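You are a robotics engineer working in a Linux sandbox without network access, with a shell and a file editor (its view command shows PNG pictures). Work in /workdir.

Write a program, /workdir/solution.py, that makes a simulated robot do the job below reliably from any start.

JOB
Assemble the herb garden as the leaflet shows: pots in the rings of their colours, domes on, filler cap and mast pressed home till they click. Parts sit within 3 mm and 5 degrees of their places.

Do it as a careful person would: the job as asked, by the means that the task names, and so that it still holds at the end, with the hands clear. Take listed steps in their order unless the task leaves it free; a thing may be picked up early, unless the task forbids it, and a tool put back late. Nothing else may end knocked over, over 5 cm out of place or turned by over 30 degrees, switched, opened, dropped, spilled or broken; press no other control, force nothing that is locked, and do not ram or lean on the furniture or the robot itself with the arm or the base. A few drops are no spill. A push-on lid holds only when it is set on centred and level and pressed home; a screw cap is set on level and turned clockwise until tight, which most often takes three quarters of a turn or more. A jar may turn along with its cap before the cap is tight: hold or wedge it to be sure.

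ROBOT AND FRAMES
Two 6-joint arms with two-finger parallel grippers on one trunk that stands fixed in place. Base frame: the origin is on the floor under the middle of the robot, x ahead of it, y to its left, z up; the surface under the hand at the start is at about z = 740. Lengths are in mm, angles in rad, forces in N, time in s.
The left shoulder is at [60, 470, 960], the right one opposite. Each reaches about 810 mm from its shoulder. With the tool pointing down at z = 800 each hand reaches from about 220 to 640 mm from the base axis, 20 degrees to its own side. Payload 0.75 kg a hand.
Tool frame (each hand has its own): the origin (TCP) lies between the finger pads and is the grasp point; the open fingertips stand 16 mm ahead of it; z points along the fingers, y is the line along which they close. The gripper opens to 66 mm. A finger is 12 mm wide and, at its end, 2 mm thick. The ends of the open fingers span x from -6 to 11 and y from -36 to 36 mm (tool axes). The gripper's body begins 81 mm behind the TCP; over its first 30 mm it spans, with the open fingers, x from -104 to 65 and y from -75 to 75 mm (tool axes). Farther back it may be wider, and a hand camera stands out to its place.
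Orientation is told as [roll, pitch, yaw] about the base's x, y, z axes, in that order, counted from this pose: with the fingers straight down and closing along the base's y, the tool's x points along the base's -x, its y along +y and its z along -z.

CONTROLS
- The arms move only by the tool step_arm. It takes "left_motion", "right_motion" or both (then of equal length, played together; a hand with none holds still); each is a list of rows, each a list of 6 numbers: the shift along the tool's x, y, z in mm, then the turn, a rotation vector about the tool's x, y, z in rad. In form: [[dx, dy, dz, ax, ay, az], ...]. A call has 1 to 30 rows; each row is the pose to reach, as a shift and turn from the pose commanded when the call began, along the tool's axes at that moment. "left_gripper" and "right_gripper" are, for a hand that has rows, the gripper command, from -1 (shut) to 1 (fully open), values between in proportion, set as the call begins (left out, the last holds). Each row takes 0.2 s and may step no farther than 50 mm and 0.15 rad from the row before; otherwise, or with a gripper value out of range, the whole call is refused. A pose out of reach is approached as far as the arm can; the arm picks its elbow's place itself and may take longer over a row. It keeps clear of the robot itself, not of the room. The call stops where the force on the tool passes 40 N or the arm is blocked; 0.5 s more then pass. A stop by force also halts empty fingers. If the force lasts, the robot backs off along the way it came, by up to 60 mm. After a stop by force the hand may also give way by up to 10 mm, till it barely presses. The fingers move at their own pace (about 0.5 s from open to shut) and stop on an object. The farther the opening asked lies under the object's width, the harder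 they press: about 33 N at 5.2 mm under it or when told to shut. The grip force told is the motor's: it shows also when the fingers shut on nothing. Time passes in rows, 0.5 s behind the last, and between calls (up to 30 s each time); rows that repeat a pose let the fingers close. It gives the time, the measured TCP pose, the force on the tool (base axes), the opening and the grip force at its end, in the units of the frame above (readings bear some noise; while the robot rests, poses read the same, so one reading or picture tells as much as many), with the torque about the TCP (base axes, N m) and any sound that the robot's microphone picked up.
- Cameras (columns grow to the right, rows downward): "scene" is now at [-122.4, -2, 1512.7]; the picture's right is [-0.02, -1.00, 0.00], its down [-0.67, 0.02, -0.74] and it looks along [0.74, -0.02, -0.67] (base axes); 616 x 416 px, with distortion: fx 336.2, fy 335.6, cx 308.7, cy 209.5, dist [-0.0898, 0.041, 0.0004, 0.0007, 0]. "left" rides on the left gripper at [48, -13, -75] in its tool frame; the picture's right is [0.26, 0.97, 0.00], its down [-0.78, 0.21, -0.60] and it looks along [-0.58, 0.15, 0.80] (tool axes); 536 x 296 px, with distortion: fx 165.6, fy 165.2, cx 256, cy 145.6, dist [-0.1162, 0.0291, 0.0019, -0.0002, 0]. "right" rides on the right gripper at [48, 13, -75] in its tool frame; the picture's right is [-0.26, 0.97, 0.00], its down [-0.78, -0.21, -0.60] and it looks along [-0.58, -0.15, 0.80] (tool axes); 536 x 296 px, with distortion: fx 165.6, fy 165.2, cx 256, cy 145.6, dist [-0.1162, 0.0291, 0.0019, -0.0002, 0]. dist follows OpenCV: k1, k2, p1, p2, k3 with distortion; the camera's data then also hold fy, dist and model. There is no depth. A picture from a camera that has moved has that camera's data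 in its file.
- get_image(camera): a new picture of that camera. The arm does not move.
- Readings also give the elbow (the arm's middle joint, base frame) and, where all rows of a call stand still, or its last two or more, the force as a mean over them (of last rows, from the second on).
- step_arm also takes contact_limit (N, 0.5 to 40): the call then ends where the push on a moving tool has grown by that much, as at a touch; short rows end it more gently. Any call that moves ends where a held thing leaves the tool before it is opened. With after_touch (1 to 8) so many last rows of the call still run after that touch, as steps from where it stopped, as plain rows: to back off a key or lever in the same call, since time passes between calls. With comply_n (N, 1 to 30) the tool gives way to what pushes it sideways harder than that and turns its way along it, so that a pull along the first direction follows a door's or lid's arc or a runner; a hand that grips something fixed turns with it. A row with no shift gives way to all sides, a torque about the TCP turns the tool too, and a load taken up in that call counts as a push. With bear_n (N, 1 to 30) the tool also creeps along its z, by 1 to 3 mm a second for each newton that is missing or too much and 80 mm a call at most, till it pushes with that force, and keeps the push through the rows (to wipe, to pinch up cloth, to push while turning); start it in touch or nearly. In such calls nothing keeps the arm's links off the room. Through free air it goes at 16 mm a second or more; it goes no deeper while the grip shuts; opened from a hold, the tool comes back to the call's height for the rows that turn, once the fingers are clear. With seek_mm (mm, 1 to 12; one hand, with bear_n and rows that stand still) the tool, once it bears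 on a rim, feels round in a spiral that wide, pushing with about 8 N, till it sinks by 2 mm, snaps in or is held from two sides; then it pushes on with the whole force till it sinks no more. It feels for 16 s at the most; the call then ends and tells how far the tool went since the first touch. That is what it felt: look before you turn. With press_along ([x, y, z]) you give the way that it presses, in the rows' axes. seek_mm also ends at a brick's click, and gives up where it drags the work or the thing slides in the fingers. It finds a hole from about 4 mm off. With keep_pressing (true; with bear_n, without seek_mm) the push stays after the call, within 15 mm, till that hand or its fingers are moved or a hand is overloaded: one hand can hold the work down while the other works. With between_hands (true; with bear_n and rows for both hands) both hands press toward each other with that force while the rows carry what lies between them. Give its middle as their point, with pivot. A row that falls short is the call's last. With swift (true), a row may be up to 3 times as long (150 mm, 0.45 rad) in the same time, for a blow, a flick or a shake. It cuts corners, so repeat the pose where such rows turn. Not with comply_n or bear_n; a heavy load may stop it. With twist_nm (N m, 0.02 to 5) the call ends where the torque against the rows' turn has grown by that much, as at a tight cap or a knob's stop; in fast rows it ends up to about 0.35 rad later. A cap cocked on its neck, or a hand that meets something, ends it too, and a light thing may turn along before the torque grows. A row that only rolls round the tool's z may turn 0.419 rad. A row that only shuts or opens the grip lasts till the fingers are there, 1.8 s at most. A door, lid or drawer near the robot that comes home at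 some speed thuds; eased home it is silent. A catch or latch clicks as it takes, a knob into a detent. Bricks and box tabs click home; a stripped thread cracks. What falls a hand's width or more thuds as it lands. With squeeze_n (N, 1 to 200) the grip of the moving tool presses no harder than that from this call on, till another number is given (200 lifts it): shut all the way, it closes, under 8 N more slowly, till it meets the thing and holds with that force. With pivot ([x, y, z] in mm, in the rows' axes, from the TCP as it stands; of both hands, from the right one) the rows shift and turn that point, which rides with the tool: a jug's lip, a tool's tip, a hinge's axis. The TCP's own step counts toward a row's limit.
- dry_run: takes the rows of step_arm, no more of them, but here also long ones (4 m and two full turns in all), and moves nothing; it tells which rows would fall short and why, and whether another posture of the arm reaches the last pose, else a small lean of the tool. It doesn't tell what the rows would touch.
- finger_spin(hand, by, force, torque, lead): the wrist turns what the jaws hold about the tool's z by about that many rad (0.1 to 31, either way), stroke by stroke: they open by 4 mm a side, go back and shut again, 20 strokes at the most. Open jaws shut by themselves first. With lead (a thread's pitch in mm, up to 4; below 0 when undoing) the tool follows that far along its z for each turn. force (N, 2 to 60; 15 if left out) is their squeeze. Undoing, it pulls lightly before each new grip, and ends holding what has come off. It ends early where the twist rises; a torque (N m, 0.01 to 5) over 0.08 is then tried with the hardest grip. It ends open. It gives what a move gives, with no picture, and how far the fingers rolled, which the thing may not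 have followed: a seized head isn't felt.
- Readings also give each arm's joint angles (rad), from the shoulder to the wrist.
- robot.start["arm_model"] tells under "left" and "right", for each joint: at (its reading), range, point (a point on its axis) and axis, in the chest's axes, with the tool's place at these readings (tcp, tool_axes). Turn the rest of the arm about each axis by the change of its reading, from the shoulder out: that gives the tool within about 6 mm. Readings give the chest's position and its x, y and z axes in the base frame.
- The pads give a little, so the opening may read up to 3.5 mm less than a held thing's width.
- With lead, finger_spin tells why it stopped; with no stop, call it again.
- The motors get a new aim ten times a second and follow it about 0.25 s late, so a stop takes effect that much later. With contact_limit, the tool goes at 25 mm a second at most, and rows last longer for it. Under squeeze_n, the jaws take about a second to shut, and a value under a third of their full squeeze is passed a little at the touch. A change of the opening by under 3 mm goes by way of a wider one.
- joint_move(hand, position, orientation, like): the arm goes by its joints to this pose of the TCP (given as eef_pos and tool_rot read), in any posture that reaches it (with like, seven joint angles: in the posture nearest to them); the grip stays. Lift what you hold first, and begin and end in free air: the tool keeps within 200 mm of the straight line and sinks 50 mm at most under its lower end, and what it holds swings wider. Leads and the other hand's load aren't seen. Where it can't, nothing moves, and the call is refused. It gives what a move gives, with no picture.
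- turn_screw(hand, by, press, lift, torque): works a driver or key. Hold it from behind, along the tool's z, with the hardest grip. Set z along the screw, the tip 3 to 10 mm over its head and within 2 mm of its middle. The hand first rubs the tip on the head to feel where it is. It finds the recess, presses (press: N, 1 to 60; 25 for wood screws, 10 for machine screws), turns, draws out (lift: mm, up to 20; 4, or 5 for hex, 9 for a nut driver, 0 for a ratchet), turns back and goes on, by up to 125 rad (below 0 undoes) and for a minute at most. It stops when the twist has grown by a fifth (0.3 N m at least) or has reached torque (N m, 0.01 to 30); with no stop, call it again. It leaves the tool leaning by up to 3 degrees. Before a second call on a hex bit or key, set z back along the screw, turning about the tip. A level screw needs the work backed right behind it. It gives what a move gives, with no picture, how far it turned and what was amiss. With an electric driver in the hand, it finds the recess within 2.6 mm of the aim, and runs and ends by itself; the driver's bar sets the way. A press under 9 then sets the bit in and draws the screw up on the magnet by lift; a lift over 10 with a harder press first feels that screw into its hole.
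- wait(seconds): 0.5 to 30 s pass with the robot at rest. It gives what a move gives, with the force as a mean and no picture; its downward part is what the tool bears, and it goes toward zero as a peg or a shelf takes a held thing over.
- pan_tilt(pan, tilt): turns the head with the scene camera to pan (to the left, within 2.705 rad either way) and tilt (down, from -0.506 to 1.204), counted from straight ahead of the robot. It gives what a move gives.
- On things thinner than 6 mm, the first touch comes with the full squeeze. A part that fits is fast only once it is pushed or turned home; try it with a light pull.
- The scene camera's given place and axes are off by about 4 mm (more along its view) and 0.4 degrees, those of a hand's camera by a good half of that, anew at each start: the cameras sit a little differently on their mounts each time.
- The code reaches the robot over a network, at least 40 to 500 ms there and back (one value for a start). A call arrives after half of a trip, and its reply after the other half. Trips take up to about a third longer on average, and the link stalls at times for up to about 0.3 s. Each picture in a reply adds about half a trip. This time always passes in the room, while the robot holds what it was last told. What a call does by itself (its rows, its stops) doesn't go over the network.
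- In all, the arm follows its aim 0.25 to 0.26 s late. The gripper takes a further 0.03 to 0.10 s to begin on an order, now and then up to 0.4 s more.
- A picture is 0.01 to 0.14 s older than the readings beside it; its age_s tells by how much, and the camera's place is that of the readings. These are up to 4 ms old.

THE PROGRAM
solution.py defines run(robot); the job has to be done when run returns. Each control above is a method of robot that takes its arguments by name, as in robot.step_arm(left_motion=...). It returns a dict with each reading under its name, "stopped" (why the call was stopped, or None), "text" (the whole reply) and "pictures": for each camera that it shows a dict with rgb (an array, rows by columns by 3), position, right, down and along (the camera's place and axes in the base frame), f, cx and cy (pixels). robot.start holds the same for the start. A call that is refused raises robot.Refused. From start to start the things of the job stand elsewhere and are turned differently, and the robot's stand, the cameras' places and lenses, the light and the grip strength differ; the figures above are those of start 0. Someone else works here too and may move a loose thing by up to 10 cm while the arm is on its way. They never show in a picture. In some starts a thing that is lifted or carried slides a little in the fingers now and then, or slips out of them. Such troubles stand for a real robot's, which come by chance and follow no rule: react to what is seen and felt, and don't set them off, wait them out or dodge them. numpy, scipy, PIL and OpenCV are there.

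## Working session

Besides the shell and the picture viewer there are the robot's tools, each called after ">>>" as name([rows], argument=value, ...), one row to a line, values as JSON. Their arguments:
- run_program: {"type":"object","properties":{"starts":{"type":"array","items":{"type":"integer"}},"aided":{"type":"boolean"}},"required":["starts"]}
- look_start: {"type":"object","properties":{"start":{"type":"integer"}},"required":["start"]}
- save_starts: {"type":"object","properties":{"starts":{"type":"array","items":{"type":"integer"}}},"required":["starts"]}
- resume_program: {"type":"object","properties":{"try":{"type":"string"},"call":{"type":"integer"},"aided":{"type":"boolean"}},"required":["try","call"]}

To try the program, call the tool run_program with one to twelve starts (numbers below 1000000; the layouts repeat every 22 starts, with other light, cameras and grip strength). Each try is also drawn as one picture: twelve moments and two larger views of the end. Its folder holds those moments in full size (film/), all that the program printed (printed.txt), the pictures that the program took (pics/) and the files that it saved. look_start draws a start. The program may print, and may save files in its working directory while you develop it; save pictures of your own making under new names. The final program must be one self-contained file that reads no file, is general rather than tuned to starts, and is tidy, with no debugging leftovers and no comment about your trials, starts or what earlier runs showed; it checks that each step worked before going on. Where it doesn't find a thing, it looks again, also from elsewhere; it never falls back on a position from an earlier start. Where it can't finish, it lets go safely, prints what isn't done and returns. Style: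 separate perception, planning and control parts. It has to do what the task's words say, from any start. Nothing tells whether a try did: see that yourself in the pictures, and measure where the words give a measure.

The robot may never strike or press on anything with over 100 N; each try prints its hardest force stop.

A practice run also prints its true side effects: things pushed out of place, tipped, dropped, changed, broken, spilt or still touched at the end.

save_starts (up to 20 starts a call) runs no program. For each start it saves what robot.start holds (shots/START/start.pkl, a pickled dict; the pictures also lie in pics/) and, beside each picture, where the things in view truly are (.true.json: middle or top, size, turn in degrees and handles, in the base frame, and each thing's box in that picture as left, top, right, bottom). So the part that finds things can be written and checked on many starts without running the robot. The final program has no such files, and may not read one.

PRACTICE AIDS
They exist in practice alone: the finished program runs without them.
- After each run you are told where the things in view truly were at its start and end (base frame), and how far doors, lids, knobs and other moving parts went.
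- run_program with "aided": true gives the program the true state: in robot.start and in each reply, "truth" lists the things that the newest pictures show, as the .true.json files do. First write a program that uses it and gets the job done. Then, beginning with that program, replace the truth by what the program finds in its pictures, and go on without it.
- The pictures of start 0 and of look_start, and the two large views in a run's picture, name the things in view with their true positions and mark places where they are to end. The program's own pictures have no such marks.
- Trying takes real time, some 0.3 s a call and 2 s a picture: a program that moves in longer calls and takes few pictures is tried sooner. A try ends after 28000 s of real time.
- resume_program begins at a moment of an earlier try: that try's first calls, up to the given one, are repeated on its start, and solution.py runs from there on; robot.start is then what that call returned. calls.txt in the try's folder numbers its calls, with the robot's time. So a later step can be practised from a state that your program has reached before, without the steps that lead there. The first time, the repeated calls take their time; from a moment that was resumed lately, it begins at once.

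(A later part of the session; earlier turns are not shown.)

```bash
cd /workdir; ls; wc -l src/* dev/*
```

```text
c.png
dev
m.png
mont.py
pics
runs
shots
solution.py
src
start0
   124 src/a_geometry.py
    84 src/b_shape.py
    68 src/c_parts.py
   186 src/d_view.py
    37 src/e_handcam.py
    64 src/f_kinematics.py
    48 dev/base.py
    67 dev/cal.pkl
    20 dev/cal1.py
    21 dev/cal2.py
    25 dev/cal3.py
    29 dev/e1.py
    38 dev/e2.py
    23 dev/e3.py
    25 dev/e4.py
    52 dev/explib.py
    33 dev/finger.py
    33 dev/finger2.py
    22 dev/geo1.py
    26 dev/geo2.py
    52 dev/geo3.py
    35 dev/kinfit.py
    25 dev/lag.py
    31 dev/shapefit.py
  1168 total
```

```bash
cd /workdir; cat src/a_geometry.py src/b_shape.py src/c_parts.py
```

```text
"""Assembles the herb garden: float, deck, filler cap, pots, domes, mast, lamp.

The file has five parts: geometry, part models, perception, planning, control.
Lengths are in mm and angles in rad. A pose is a 4 x 4 matrix.
"""
import itertools

import cv2
import numpy as np
from scipy.spatial import ConvexHull
from scipy.spatial.transform import Rotation

# ======================================================================
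# Geometry
# ======================================================================

TABLE_Z = 740.0
X, Y, Z = np.eye(3)
DEG = np.pi / 180


def norm(v):
    return float(np.linalg.norm(v))


def unit(v):
    v = np.asarray(v, float)
    return v / np.maximum(np.linalg.norm(v, axis=-1, keepdims=True), 1e-12)


def wrap(angle, period=2 * np.pi):
    return (angle + period / 2) % period - period / 2


def rot(vector):
    return cv2.Rodrigues(np.asarray(vector, float))[0]


def rotvec(matrix):
    return Rotation.from_matrix(matrix).as_rotvec()


def pose(position=(0, 0, 0), rotation=None):
    out = np.eye(4)
    out[:3, 3] = position
    if rotation is not None:
        out[:3, :3] = rotation
    return out


def upright(x, y, z=TABLE_Z, yaw=0.0):
    return pose((x, y, z), rot(Z * yaw))


def inv(T):
    return pose(-T[:3, :3].T @ T[:3, 3], T[:3, :3].T)


def apply(T, points):
    return np.asarray(points, float) @ T[:3, :3].T + T[:3, 3]


def shifted(T, vector):
    return pose(T[:3, 3] + vector, T[:3, :3])


def nudged(T, twist):
    """T shifted by twist[:3] and turned about its origin by twist[3:] (outer axes)."""
    return pose(T[:3, 3] + twist[:3], rot(twist[3:]) @ T[:3, :3])


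def twist_between(A, B):
    return np.r_[B[:3, 3] - A[:3, 3], rotvec(B[:3, :3] @ A[:3, :3].T)]


def yaw_of(T):
    return float(np.arctan2(T[1, 0] - T[0, 1], T[0, 0] + T[1, 1]))


def tilt_of(T):
    return float(np.arccos(np.clip(T[2, 2], -1, 1)))


def levelled(T, z=None):
    return upright(T[0, 3], T[1, 3], T[2, 3] if z is None else z, yaw_of(T))


def turn_between(a, b):
    """The smallest rotation that takes direction a to direction b."""
    axis = np.cross(a, b)
    return rot(unit(axis) * np.arctan2(norm(axis), a @ b))


class Solid:
    """A convex body, given by points on it."""

    def __init__(self, points):
        self.points = np.asarray(points, float)
        planes = ConvexHull(self.points).equations
        self.planes = planes[np.unique(planes.round(4), axis=0, return_index=True)[1]]

    def distance(self, points):
        """A lower bound of each point's distance; below zero inside."""
        return (points @ self.planes[:, :3].T + self.planes[:, 3]).max(-1)

    def hides(self, points, eye, grow):
        start = self.planes[:, :3] @ eye + self.planes[:, 3] - grow
        rate = (points - eye) @ self.planes[:, :3].T
        rate = np.where(np.abs(rate) < 1e-9, 1e-9, rate)
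        crossing = -start / rate
        enter = np.where(rate < 0, crossing, 0.0).max(1).clip(0)
        leave = np.where(rate > 0, crossing, 1.0).min(1).clip(None, 1)
        return enter < leave


def box(xs, ys, zs):
    return Solid(list(itertools.product(xs, ys, zs)))


def lathe(profile, centre=(0, 0)):
    """The convex body of revolution through the (radius, height) pairs."""
    turns = np.arange(16) * np.pi / 8
    return Solid([(centre[0] + r * np.cos(a), centre[1] + r * np.sin(a), z)
                  for r, z in profile for a in turns])


# ======================================================================
# Part models
# ======================================================================

# Weights on log(red, green, blue): the value drops when one leaves a face of that colour.
TINT = {
    "bright": (1.0, 1.0, 1.0),
    "dark": (-0.7, -0.7, -0.7),
    "pale": (5.0, -4.0, 0.0),
    "green": (-2.0, 2.5, -1.2),
    "yellow": (1.0, 0.7, -1.7),
    "purple": (1.0, -2.4, 1.2),
    "blue": (-1.5, 0.0, 1.5),
    "orange": (2.0, -0.8, -1.2),
    "any": (0.0, 0.0, 0.0),
}


class Shape:
    """The edges that a camera can see on a part, and the solids that make it up.

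    The part's origin is the middle of its foot, with z up.
    """

    def __init__(self, spacing):
        self.spacing = spacing
        self.edges = []
        self.flanks = []
        self.solids = []

    def _add(self, points, tangents, outward, tint, weight):
        points, tangents, outward, tint = np.broadcast_arrays(
            points, tangents, outward, np.array(TINT[tint]))
        return np.c_[points, tangents, outward, tint, np.full(len(points), weight)]

    def _segment(self, a, b, outward, tint, weight):
        a, b = np.array(a, float), np.array(b, float)
        count = max(3, int(norm(b - a) / self.spacing))
        points = a + (b - a) * (np.arange(count)[:, None] + 0.5) / count
        return self._add(points, unit(b - a), outward, tint, weight)

    def line(self, a, b, outward, tint, weight=1.0):
        """The border of a face with that tint; outward points away from the face."""
        self.edges.append(self._segment(a, b, outward, tint, weight))

    def rectangle(self, xs, ys, z, tint, side=1, corner=1.0, weight=1.0):
        """A level rectangle with the tinted face inside (side 1) or outside (side -1)."""
        for x, y, sign in zip(xs, ys, (-side, side)):
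            self.line((x, ys[0] + corner, z), (x, ys[1] - corner, z), sign * X, tint, weight)
            self.line((xs[0] + corner, y, z), (xs[1] - corner, y, z), sign * Y, tint, weight)

    def circle(self, radius, z, tint, side=1, centre=(0, 0), weight=1.0):
        count = max(16, int(2 * np.pi * radius / self.spacing))
        turns = np.arange(count) * 2 * np.pi / count
        radial = np.c_[np.cos(turns), np.sin(turns), 0 * turns]
        self.edges.append(self._add(radial * radius + (*centre, z), np.cross(Z, radial),
                                    side * radial, tint, weight))

    def flank(self, low, high, tint, centre=(0, 0), weight=1.0):
        """The two outlines of a cone between two (radius, height) pairs."""
        self.flanks.append((low, high, tint, np.array([*centre, 0.0]), weight))

    def seen_from(self, eye):
        """Rows of point, tangent, outward direction, tint and weight, and which are in sight."""
        rows = list(self.edges)
        for (r0, z0), (r1, z1), tint, centre, weight in self.flanks:
            off = eye - centre
            radius_at_eye = r0 + (r1 - r0) * (off[2] - z0) / (z1 - z0)
            spread = np.arccos(np.clip(radius_at_eye / max(norm(off[:2]), 1e-6), -1, 1))
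            for sign in (-1, 1):
                angle = np.arctan2(off[1], off[0]) + sign * spread
                radial = np.array([np.cos(angle), np.sin(angle), 0])
                rows.append(self._segment(centre + radial * r0 + Z * z0, centre + radial * r1 + Z * z1,
                                          radial, tint, weight * (0.05 < spread < np.pi - 0.05)))
        rows = np.vstack(rows)
        return rows, ~self.hides(rows[:, :3], eye, -0.4) & (rows[:, 12] > 0)

    def hides(self, points, eye, grow):
        hidden = np.zeros(len(points), bool)
        for solid in self.solids:
            hidden |= solid.hides(points, eye, grow)
        return hidden


# A finger as convex pieces in the tool frame, with y counted outward from its pad.
FINGER = [
    Solid([(x, y, 15.6) for x in (-1.2, 8.4) for y in (0, 3.2)]
          + [(x, y, z) for x, z in ((-25, -52), (20, -40)) for y in (5.5, 26.5)]),
    Solid([(16 + 10.5 * np.cos(a), y, -50 + 10.5 * np.sin(a))
           for a in np.arange(12) * np.pi / 6 for y in (6.5, 26.6)]),
    box((-18.5, 19), (7, 26.5), (-85, -45)),
]


def finger_outline(opening):
    """The straight stretches of both fingers' outlines, as a hand's camera sees them."""
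    shape = Shape(2.0)
    stretches = [((-1.24, -0.27, 15), (-23.81, 5.95, -48), (-1, -0.5, 0)),
                 ((-0.24, -0.27, 15.71), (7.7, -0.27, 15.71), (0, -1, 0)),
                 ((8.7, 3.04, 15), (16.29, 18.1, -22), (1, 0, 0.3)),
                 ((-18.14, 7.3, -59), (-18.14, 7.3, -66), (-1, -0.5, 0)),
                 ((25.52, 14, -44), (25.52, 25, -44), (1, 0, 1))]
    for mirror in ((1, 1, 1), (1, -1, 1)):
        for a, b, outward in stretches:
            shape.line((a + Y * opening / 2) * mirror, (b + Y * opening / 2) * mirror,
                       np.multiply(outward, mirror), "dark")
    return shape


RIM_Z = 72.0
GAUGE_XY = (104.0, 30.0)
SOCKET_XY = (0.0, 88.0)
NECK_XY = (104.0, -28.0)
RING_XY = {"green": (-92.0, 14.0), "yellow": (-26.0, 14.0), "purple": (40.0, 14.0)}
DECK_TOP = 6.0
HANDLE_XY = (-25.0, -40.0)


def trough_shape():
    shape = Shape(4.0)
    shape.rectangle((-140, 140), (-70, 70), RIM_Z, "any", corner=10)
    shape.rectangle((-133, 133), (-63, 63), RIM_Z, "bright", side=-1, corner=3)
    shape.rectangle((-140, 140), (-70, 70), 0, "pale", corner=10, weight=0.5)
    shape.line((-19, 107, RIM_Z), (19, 107, RIM_Z), Y, "any")
    shape.rectangle((-8.5, 8.5), (79.5, 96.5), RIM_Z, "bright", side=-1, weight=2)
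    shape.circle(16, 22, "bright", side=-1, centre=GAUGE_XY, weight=0.5)
    shape.circle(19, 22, "bright", centre=GAUGE_XY, weight=0.5)
    for side in (1, -1):
        shape.line((19 * side, 72, RIM_Z), (19 * side, 107, RIM_Z), side * X, "any")
        shape.solids += [box((140 * side, 133 * side), (-70, 70), (0, RIM_Z)),
                         box((-140, 140), (70 * side, 63 * side), (0, RIM_Z))]
    shape.solids += [box((-139, 139), (-69, 69), (-1, 3)), box((-19, 19), (70, 107), (0, RIM_Z))]
    return shape


def deck_shape():
    shape = Shape(4.0)
    shape.rectangle((-132, 132), (-62, 62), DECK_TOP, "pale")
    for colour, centre in RING_XY.items():
        shape.circle(32, DECK_TOP, colour, centre=centre)
        shape.circle(25.2, DECK_TOP, colour, side=-1, centre=centre, weight=0.5)
    shape.circle(7, DECK_TOP, "bright", side=-1, centre=GAUGE_XY)
    shape.circle(9, DECK_TOP + 12, "bright", side=-1, centre=NECK_XY)
    x, y = HANDLE_XY
    shape.solids += [box((x - 28, x + 28), (y - 6, y + 6), (DECK_TOP, 30))]
    return shape


TROUGH = trough_shape()
DECK = deck_shape()
```

```bash
cd /workdir; cat src/d_view.py src/e_handcam.py src/f_kinematics.py
```

```text
# ======================================================================
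# Perception
# ======================================================================

class View:
    """One picture, the pose of its camera, and what stands in front of the things."""

    def __init__(self, picture, camera=None):
        self.rgb = np.asarray(picture["rgb"], np.float32)
        self.light = (self.rgb / 255) ** 2
        self.camera = self.camera_of(picture) if camera is None else camera
        self.focal = np.array([picture["f"], picture.get("fy", picture["f"])], float)
        self.centre = np.array([picture["cx"], picture["cy"]], float)
        self.dist = np.array(picture.get("dist", np.zeros(5)), float)
        self.blocked = np.zeros(self.rgb.shape[:2], bool)
        self.screens = []

    @staticmethod
    def camera_of(picture):
        u, _, v = np.linalg.svd(np.column_stack([picture[k] for k in ("right", "down", "along")]))
        return pose(picture["position"], u @ v)

    @property
    def eye(self):
        return self.camera[:3, 3]

    def project(self, points):
        local = (points - self.eye) @ self.camera[:3, :3]
        flat = (local[..., :2] / np.maximum(local[..., 2:], 1e-3)).clip(-4, 4)
        x, y = flat[..., 0], flat[..., 1]
        k1, k2, p1, p2, k3 = self.dist
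        r2 = x * x + y * y
        gain = 1 + r2 * (k1 + r2 * (k2 + r2 * k3))
        return self.centre + self.focal * np.stack([x * gain + 2 * p1 * x * y + p2 * (r2 + 2 * x * x),
                                                    y * gain + 2 * p2 * x * y + p1 * (r2 + 2 * y * y)], -1)

    def on_plane(self, pixels, z):
        """Where the rays through the pixels meet the level plane at height z."""
        flat = (np.asarray(pixels, float).reshape(-1, 1, 2) - self.centre) / self.focal
        flat = cv2.undistortPointsIter(flat, np.eye(3), self.dist, None, None, (1, 30, 0))[:, 0]
        rays = np.c_[flat, np.ones(len(flat))] @ self.camera[:3, :3].T
        return self.eye + rays * (z - self.eye[2]) / np.minimum(rays[:, 2:], -1e-3)

    def is_open(self, pixels):
        column, row = np.moveaxis(np.rint(pixels).astype(int), -1, 0)
        height, width = self.blocked.shape
        inside = (column > 1) & (column < width - 2) & (row > 1) & (row < height - 2)
        return inside & ~self.blocked[row.clip(0, height - 1), column.clip(0, width - 1)]

    def sample(self, image, pixels):
        shape = pixels.shape[:-1]
        grid = pixels.astype(np.float32).reshape(len(pixels), -1, 2)
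        values = cv2.remap(image, grid, None, cv2.INTER_LINEAR, borderMode=cv2.BORDER_REPLICATE)
        return values.reshape(*shape, *image.shape[2:])


class Outline:
    """The edge points of a posed shape that a view can show."""

    def __init__(self, view, shape, T):
        self.view, self.T = view, T
        rows, seen = shape.seen_from(apply(inv(T), view.eye))
        points = apply(T, rows[:, :3])
        seen &= view.is_open(view.project(points))
        for screen, where in view.screens:
            back = inv(where)
            seen &= ~screen.hides(apply(back, points), apply(back, view.eye), 1.0)
        self.index = np.flatnonzero(seen)
        rows, self.points = rows[seen], points[seen]
        self.tint, self.weight = rows[:, 9:12], rows[:, 12]
        self.pixels = view.project(self.points)
        self.flow = np.stack([view.project(self.points + 0.05 * a) - self.pixels for a in (X, Y, Z)], -1) / 0.05
        tangent, outward = (np.einsum("nij,nj->ni", self.flow, rows[:, k:k + 3] @ T[:3, :3].T) for k in (3, 6))
        normal = unit(tangent[:, ::-1] * (1, -1))
        self.normal = normal * np.where((normal * outward).sum(1) < 0, -1, 1)[:, None]

    def __len__(self):
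        return len(self.points)

    def jacobian(self):
        """How far each point moves across its edge for a small twist of the pose."""
        push = np.einsum("ni,nij->nj", self.normal, self.flow)
        return np.c_[push, np.cross(self.points - self.T[:3, 3], push)]

    def responses(self, reach):
        """Offsets across the edge, and at each one the edge's likeness and slope."""
        offsets = np.arange(-reach - 2, reach + 2.01, 0.5)
        line = self.pixels[:, None] + offsets[:, None] * self.normal[:, None]
        along = self.normal[:, None, ::-1] * (0.7, -0.7)
        light = sum(self.view.sample(self.view.light, line + k * along) for k in (-1, 0, 1)) / 3
        log = np.log(255 * np.sqrt(light) + 12)
        step = log[:, :-4] - log[:, 4:]
        drop = np.einsum("nsc,nc->ns", step, self.tint)
        drop = np.where(self.tint.any(1)[:, None], drop, 1.5 * np.linalg.norm(step, axis=2))
        likeness = (drop / (np.abs(drop) + 0.4)).clip(0) * self.view.is_open(line[:, 2:-2])
        slope = np.linalg.norm(light[:, 1:-3] - light[:, 3:-1], axis=2)
        level = np.sqrt(light[:, 2:-2].mean(2)) + 0.03
        return offsets[2:-2], likeness * slope / (slope + 0.05 * level), slope

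    def match(self, reach):
        """The offset of the likeliest edge within reach of each point, and how clear it is."""
        offsets, likeness, slope = self.responses(reach)
        before, here, after = slope[:, :-2], slope[:, 1:-1], slope[:, 2:]
        clarity = likeness[:, 1:-1] * ((here >= before) & (here > after))
        best = (clarity * np.exp(-0.5 * (offsets[1:-1] / reach) ** 2)).argmax(1)
        at = np.arange(len(best)), best
        bend = np.minimum(before[at] - 2 * here[at] + after[at], -1e-6)
        return offsets[1:-1][best] + (0.25 * (before[at] - after[at]) / bend).clip(-0.3, 0.3), clarity[at]


class Fit:
    """A pose with the share of its edge points that the picture bears out."""

    def __init__(self, T, support=0.0, count=0, spread=None):
        self.T, self.support, self.count = T, support, count
        self.spread = np.full(6, np.inf) if spread is None else spread


def refine(views, shape, start, prior, slack, reaches=(4, 3, 2, 1.5, 1.5)):
    """Fit the shape's edges from the start pose on; slack is the 6 x 6 root covariance of the prior."""
    T, fit = start, Fit(start)
    stiffness = np.linalg.inv(slack @ slack.T)
    for reach in reaches:
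        outlines = [o for o in (Outline(view, shape, T) for view in views) if len(o)]
        if sum(map(len, outlines)) < 8:
            return Fit(T)
        offset, clarity = np.hstack([o.match(reach) for o in outlines])
        jacobian = np.vstack([o.jacobian() for o in outlines])
        weight = np.hstack([o.weight for o in outlines])
        pull, step = stiffness @ twist_between(T, prior), np.zeros(6)
        for width in np.geomspace(reach * 0.6, max(0.4, reach * 0.25), 4):
            miss = offset - jacobian @ step
            trust = weight * clarity * (clarity > 0.08) / (1 + (miss / width) ** 2) ** 2 / 0.6 ** 2
            normal = jacobian.T @ (jacobian * trust[:, None]) + stiffness
            step = np.linalg.solve(normal, jacobian.T @ (trust * offset) + pull)
        T = nudged(T, step)
        good = (clarity > 0.15) & (np.abs(offset - jacobian @ step) < 0.9)
        fit = Fit(T, float(weight @ good / weight.sum()), int(good.sum()), np.sqrt(np.diag(np.linalg.inv(normal))))
    return fit


def likely_starts(views, shape, prior, slack, count=4):
    """The few poses around the prior whose edges the pictures bear out best, by a random search."""
    draws = np.random.default_rng(0).normal(size=(3000, 6)) * np.linspace(0.2, 1.3, 3000)[:, None]
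    tables = []
    for outline in (Outline(view, shape, prior) for view in views):
        if len(outline):
            gain = outline.jacobian() @ slack
            reach = int(np.clip(3 * np.linalg.norm(gain, axis=1).max(), 4, 40))
            table = cv2.GaussianBlur(outline.responses(reach)[1].astype(np.float32), (9, 1), 1.6)
            tables.append((gain, table * outline.weight[:, None]))
    if not tables:
        return [prior]

    def merit(samples):
        total = -0.1 * (samples ** 2).sum(1)
        for gain, table in tables:
            cell = np.rint(2 * samples @ gain.T + table.shape[1] // 2).astype(int).clip(0, table.shape[1] - 1)
            total += table[np.arange(len(table)), cell].sum(1)
        return total

    leaders = draws[np.argsort(-merit(draws))[:12]]
    for scale in (0.5, 0.3, 0.15, 0.08):
        trials = leaders[:, None] + scale * draws[::30]
        leaders = trials[np.arange(12), merit(trials.reshape(-1, 6)).reshape(12, -1).argmax(1)]
    gain, chosen = np.vstack([gain for gain, _ in tables]), []
    for leader in leaders[np.argsort(-merit(leaders))]:
        if all(np.abs(gain @ (leader - other)).mean() > 1.2 for other in chosen):
            chosen.append(leader)
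    return [nudged(prior, slack @ leader) for leader in chosen[:count]]


def slack_of(shift, lift, tilt, yaw):
    return np.diag([shift, shift, lift, tilt * DEG, tilt * DEG, yaw * DEG])


def locate(views, shape, prior, slack):
    """The best fit of the shape near the prior."""
    def merit(fit):
        stray = np.linalg.solve(slack, twist_between(prior, fit.T))
        return fit.support - 0.003 * stray @ stray

    starts = [prior] + likely_starts(views, shape, prior, slack)
    return max((refine(views, shape, start, prior, slack) for start in starts), key=merit)


class HandCamera:
    """Knows where a hand's camera truly sits on the gripper and which pixels the fingers hide."""

    def __init__(self, picture, tool, opening):
        self.given = inv(tool) @ View.camera_of(picture)
        view = View(picture, self.given)
        fingers = locate([view], finger_outline(opening), np.eye(4), slack_of(2, 2.4, 0.2, 0.2))
        self.mount = inv(fingers.T) @ self.given if fingers.support > 0.6 else self.given
        self.size = view.rgb.shape[1::-1]
        pixels = np.stack(np.meshgrid(*(np.arange(0.5, n, 2) for n in self.size)), -1)
        view.camera = pose(rotation=rot(X * np.pi))
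        self.rays = apply(self.mount @ view.camera, view.on_plane(pixels, -200))
        self.masks = {}

    def finger_mask(self, opening):
        opening = round(opening)
        if opening not in self.masks:
            hidden = np.zeros(len(self.rays), bool)
            for mirror, piece in itertools.product(((1, 1, 1), (1, -1, 1)), FINGER):
                hidden |= piece.hides(self.rays * mirror - Y * opening / 2,
                                      self.mount[:3, 3] * mirror - Y * opening / 2, 0.3)
            small = hidden.reshape(-1, self.size[0] // 2).astype(np.uint8)
            self.masks[opening] = cv2.dilate(cv2.resize(small, self.size, interpolation=cv2.INTER_NEAREST),
                                             np.ones((3, 3))) > 0
        return self.masks[opening]

    def read_tool(self, picture):
        """The pose that the arm's readings gave the tool when the picture was taken."""
        return View.camera_of(picture) @ inv(self.given)

    def view(self, picture, tool, opening):
        view = View(picture, tool @ self.mount)
        view.blocked = self.finger_mask(opening)
        view.tool = tool
        return view


# ======================================================================
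# Planning
# ======================================================================

SHOULDER = {"left": np.array([60.0, 470.0, 960.0]), "right": np.array([60.0, -470.0, 960.0])}
UPPER_ARM = np.array([60.0, 0.0, 300.0])
FOREARM = 300.0
HAND = 200.0
FLANGE = np.array([[0.0, 0, 1], [0, 1, 0], [-1, 0, 0]])
FINGERS_DOWN = np.diag([-1.0, 1, -1])
JOINT_LOW = np.array([-3.05, -1.81, 0.035, -3.05, -1.83, -3.05])
JOINT_HIGH = np.array([3.05, 1.22, 3.10, 3.05, 2.19, 3.05])


def chain(side, q):
    """The tool's pose, and each joint's point and axis, at the joint angles q."""
    hand = 1.0 if side == "right" else -1.0
    steps = ((hand * Z, 0.0, 0 * X), (Y, 0.0, UPPER_ARM), (Y, -np.pi / 2, FOREARM * X),
             (hand * X, 0.0, 0 * X), (Y, 0.0, 0 * X), (hand * X, 0.0, HAND * X))
    place, turn, points, axes = SHOULDER[side], np.eye(3), [], []
    for angle, (axis, zero, link) in zip(q, steps):
        points.append(place)
        axes.append(turn @ axis)
        turn = turn @ rot(axis * (angle + zero))
        place = place + turn @ link
    return pose(place, turn @ FLANGE), np.array(points), np.array(axes)


def arm_jacobian(side, q):
    tool, points, axes = chain(side, q)
    return np.vstack([np.cross(axes, tool[:3, 3] - points).T, axes.T])


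def joint_angles(side, tool, near):
    """The joint angles nearest to `near` that reach the pose, or None."""
    hand = 1.0 if side == "right" else -1.0
    wrist = tool[:3, 3] - HAND * tool[:3, 2] - SHOULDER[side]
    upper, span = norm(UPPER_ARM), norm(wrist)
    if not 100 < span < upper + FOREARM:
        return None
    crook = np.arctan2(UPPER_ARM[0], UPPER_ARM[2])
    bend = np.arccos((span ** 2 - upper ** 2 - FOREARM ** 2) / (2 * upper * FOREARM))
    lean = np.arctan2(norm(wrist[:2]), wrist[2]) - np.arctan2(FOREARM * np.sin(bend), upper + FOREARM * np.cos(bend))
    heading = np.arctan2(wrist[1], wrist[0])
    m = (rot(Z * heading) @ rot(Y * (lean + bend - np.pi / 2))).T @ tool[:3, :3] @ FLANGE.T
    options = [np.array([hand * heading, lean - crook, bend + crook,
                         hand * np.arctan2(flip * m[1, 0], -flip * m[2, 0]),
                         flip * np.arccos(np.clip(m[0, 0], -1, 1)),
                         hand * np.arctan2(flip * m[0, 1], flip * m[0, 2])]) for flip in (1, -1)]
    q = min(options, key=lambda option: norm(option - near))
    return q if (q > JOINT_LOW).all() and (q < JOINT_HIGH).all() else None


def gravity_torque(side, q, load=0.0):
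    """Roughly what each joint bears (N m) of the arm's weight and of a load (N) at the tool."""
    tool, points, axes = chain(side, q)
    weights = ((2, (points[1] + points[2]) / 2, 8.0), (3, (points[2] + points[3]) / 2, 8.0),
               (6, apply(tool, (-15, 0, -115)), 7.0), (6, tool[:3, 3], load))
    torque = np.zeros(6)
    for carriers, place, newtons in weights:
        torque[:carriers] += (np.cross(place - points, -Z * newtons) * axes).sum(1)[:carriers] / 1000
    return torque
```

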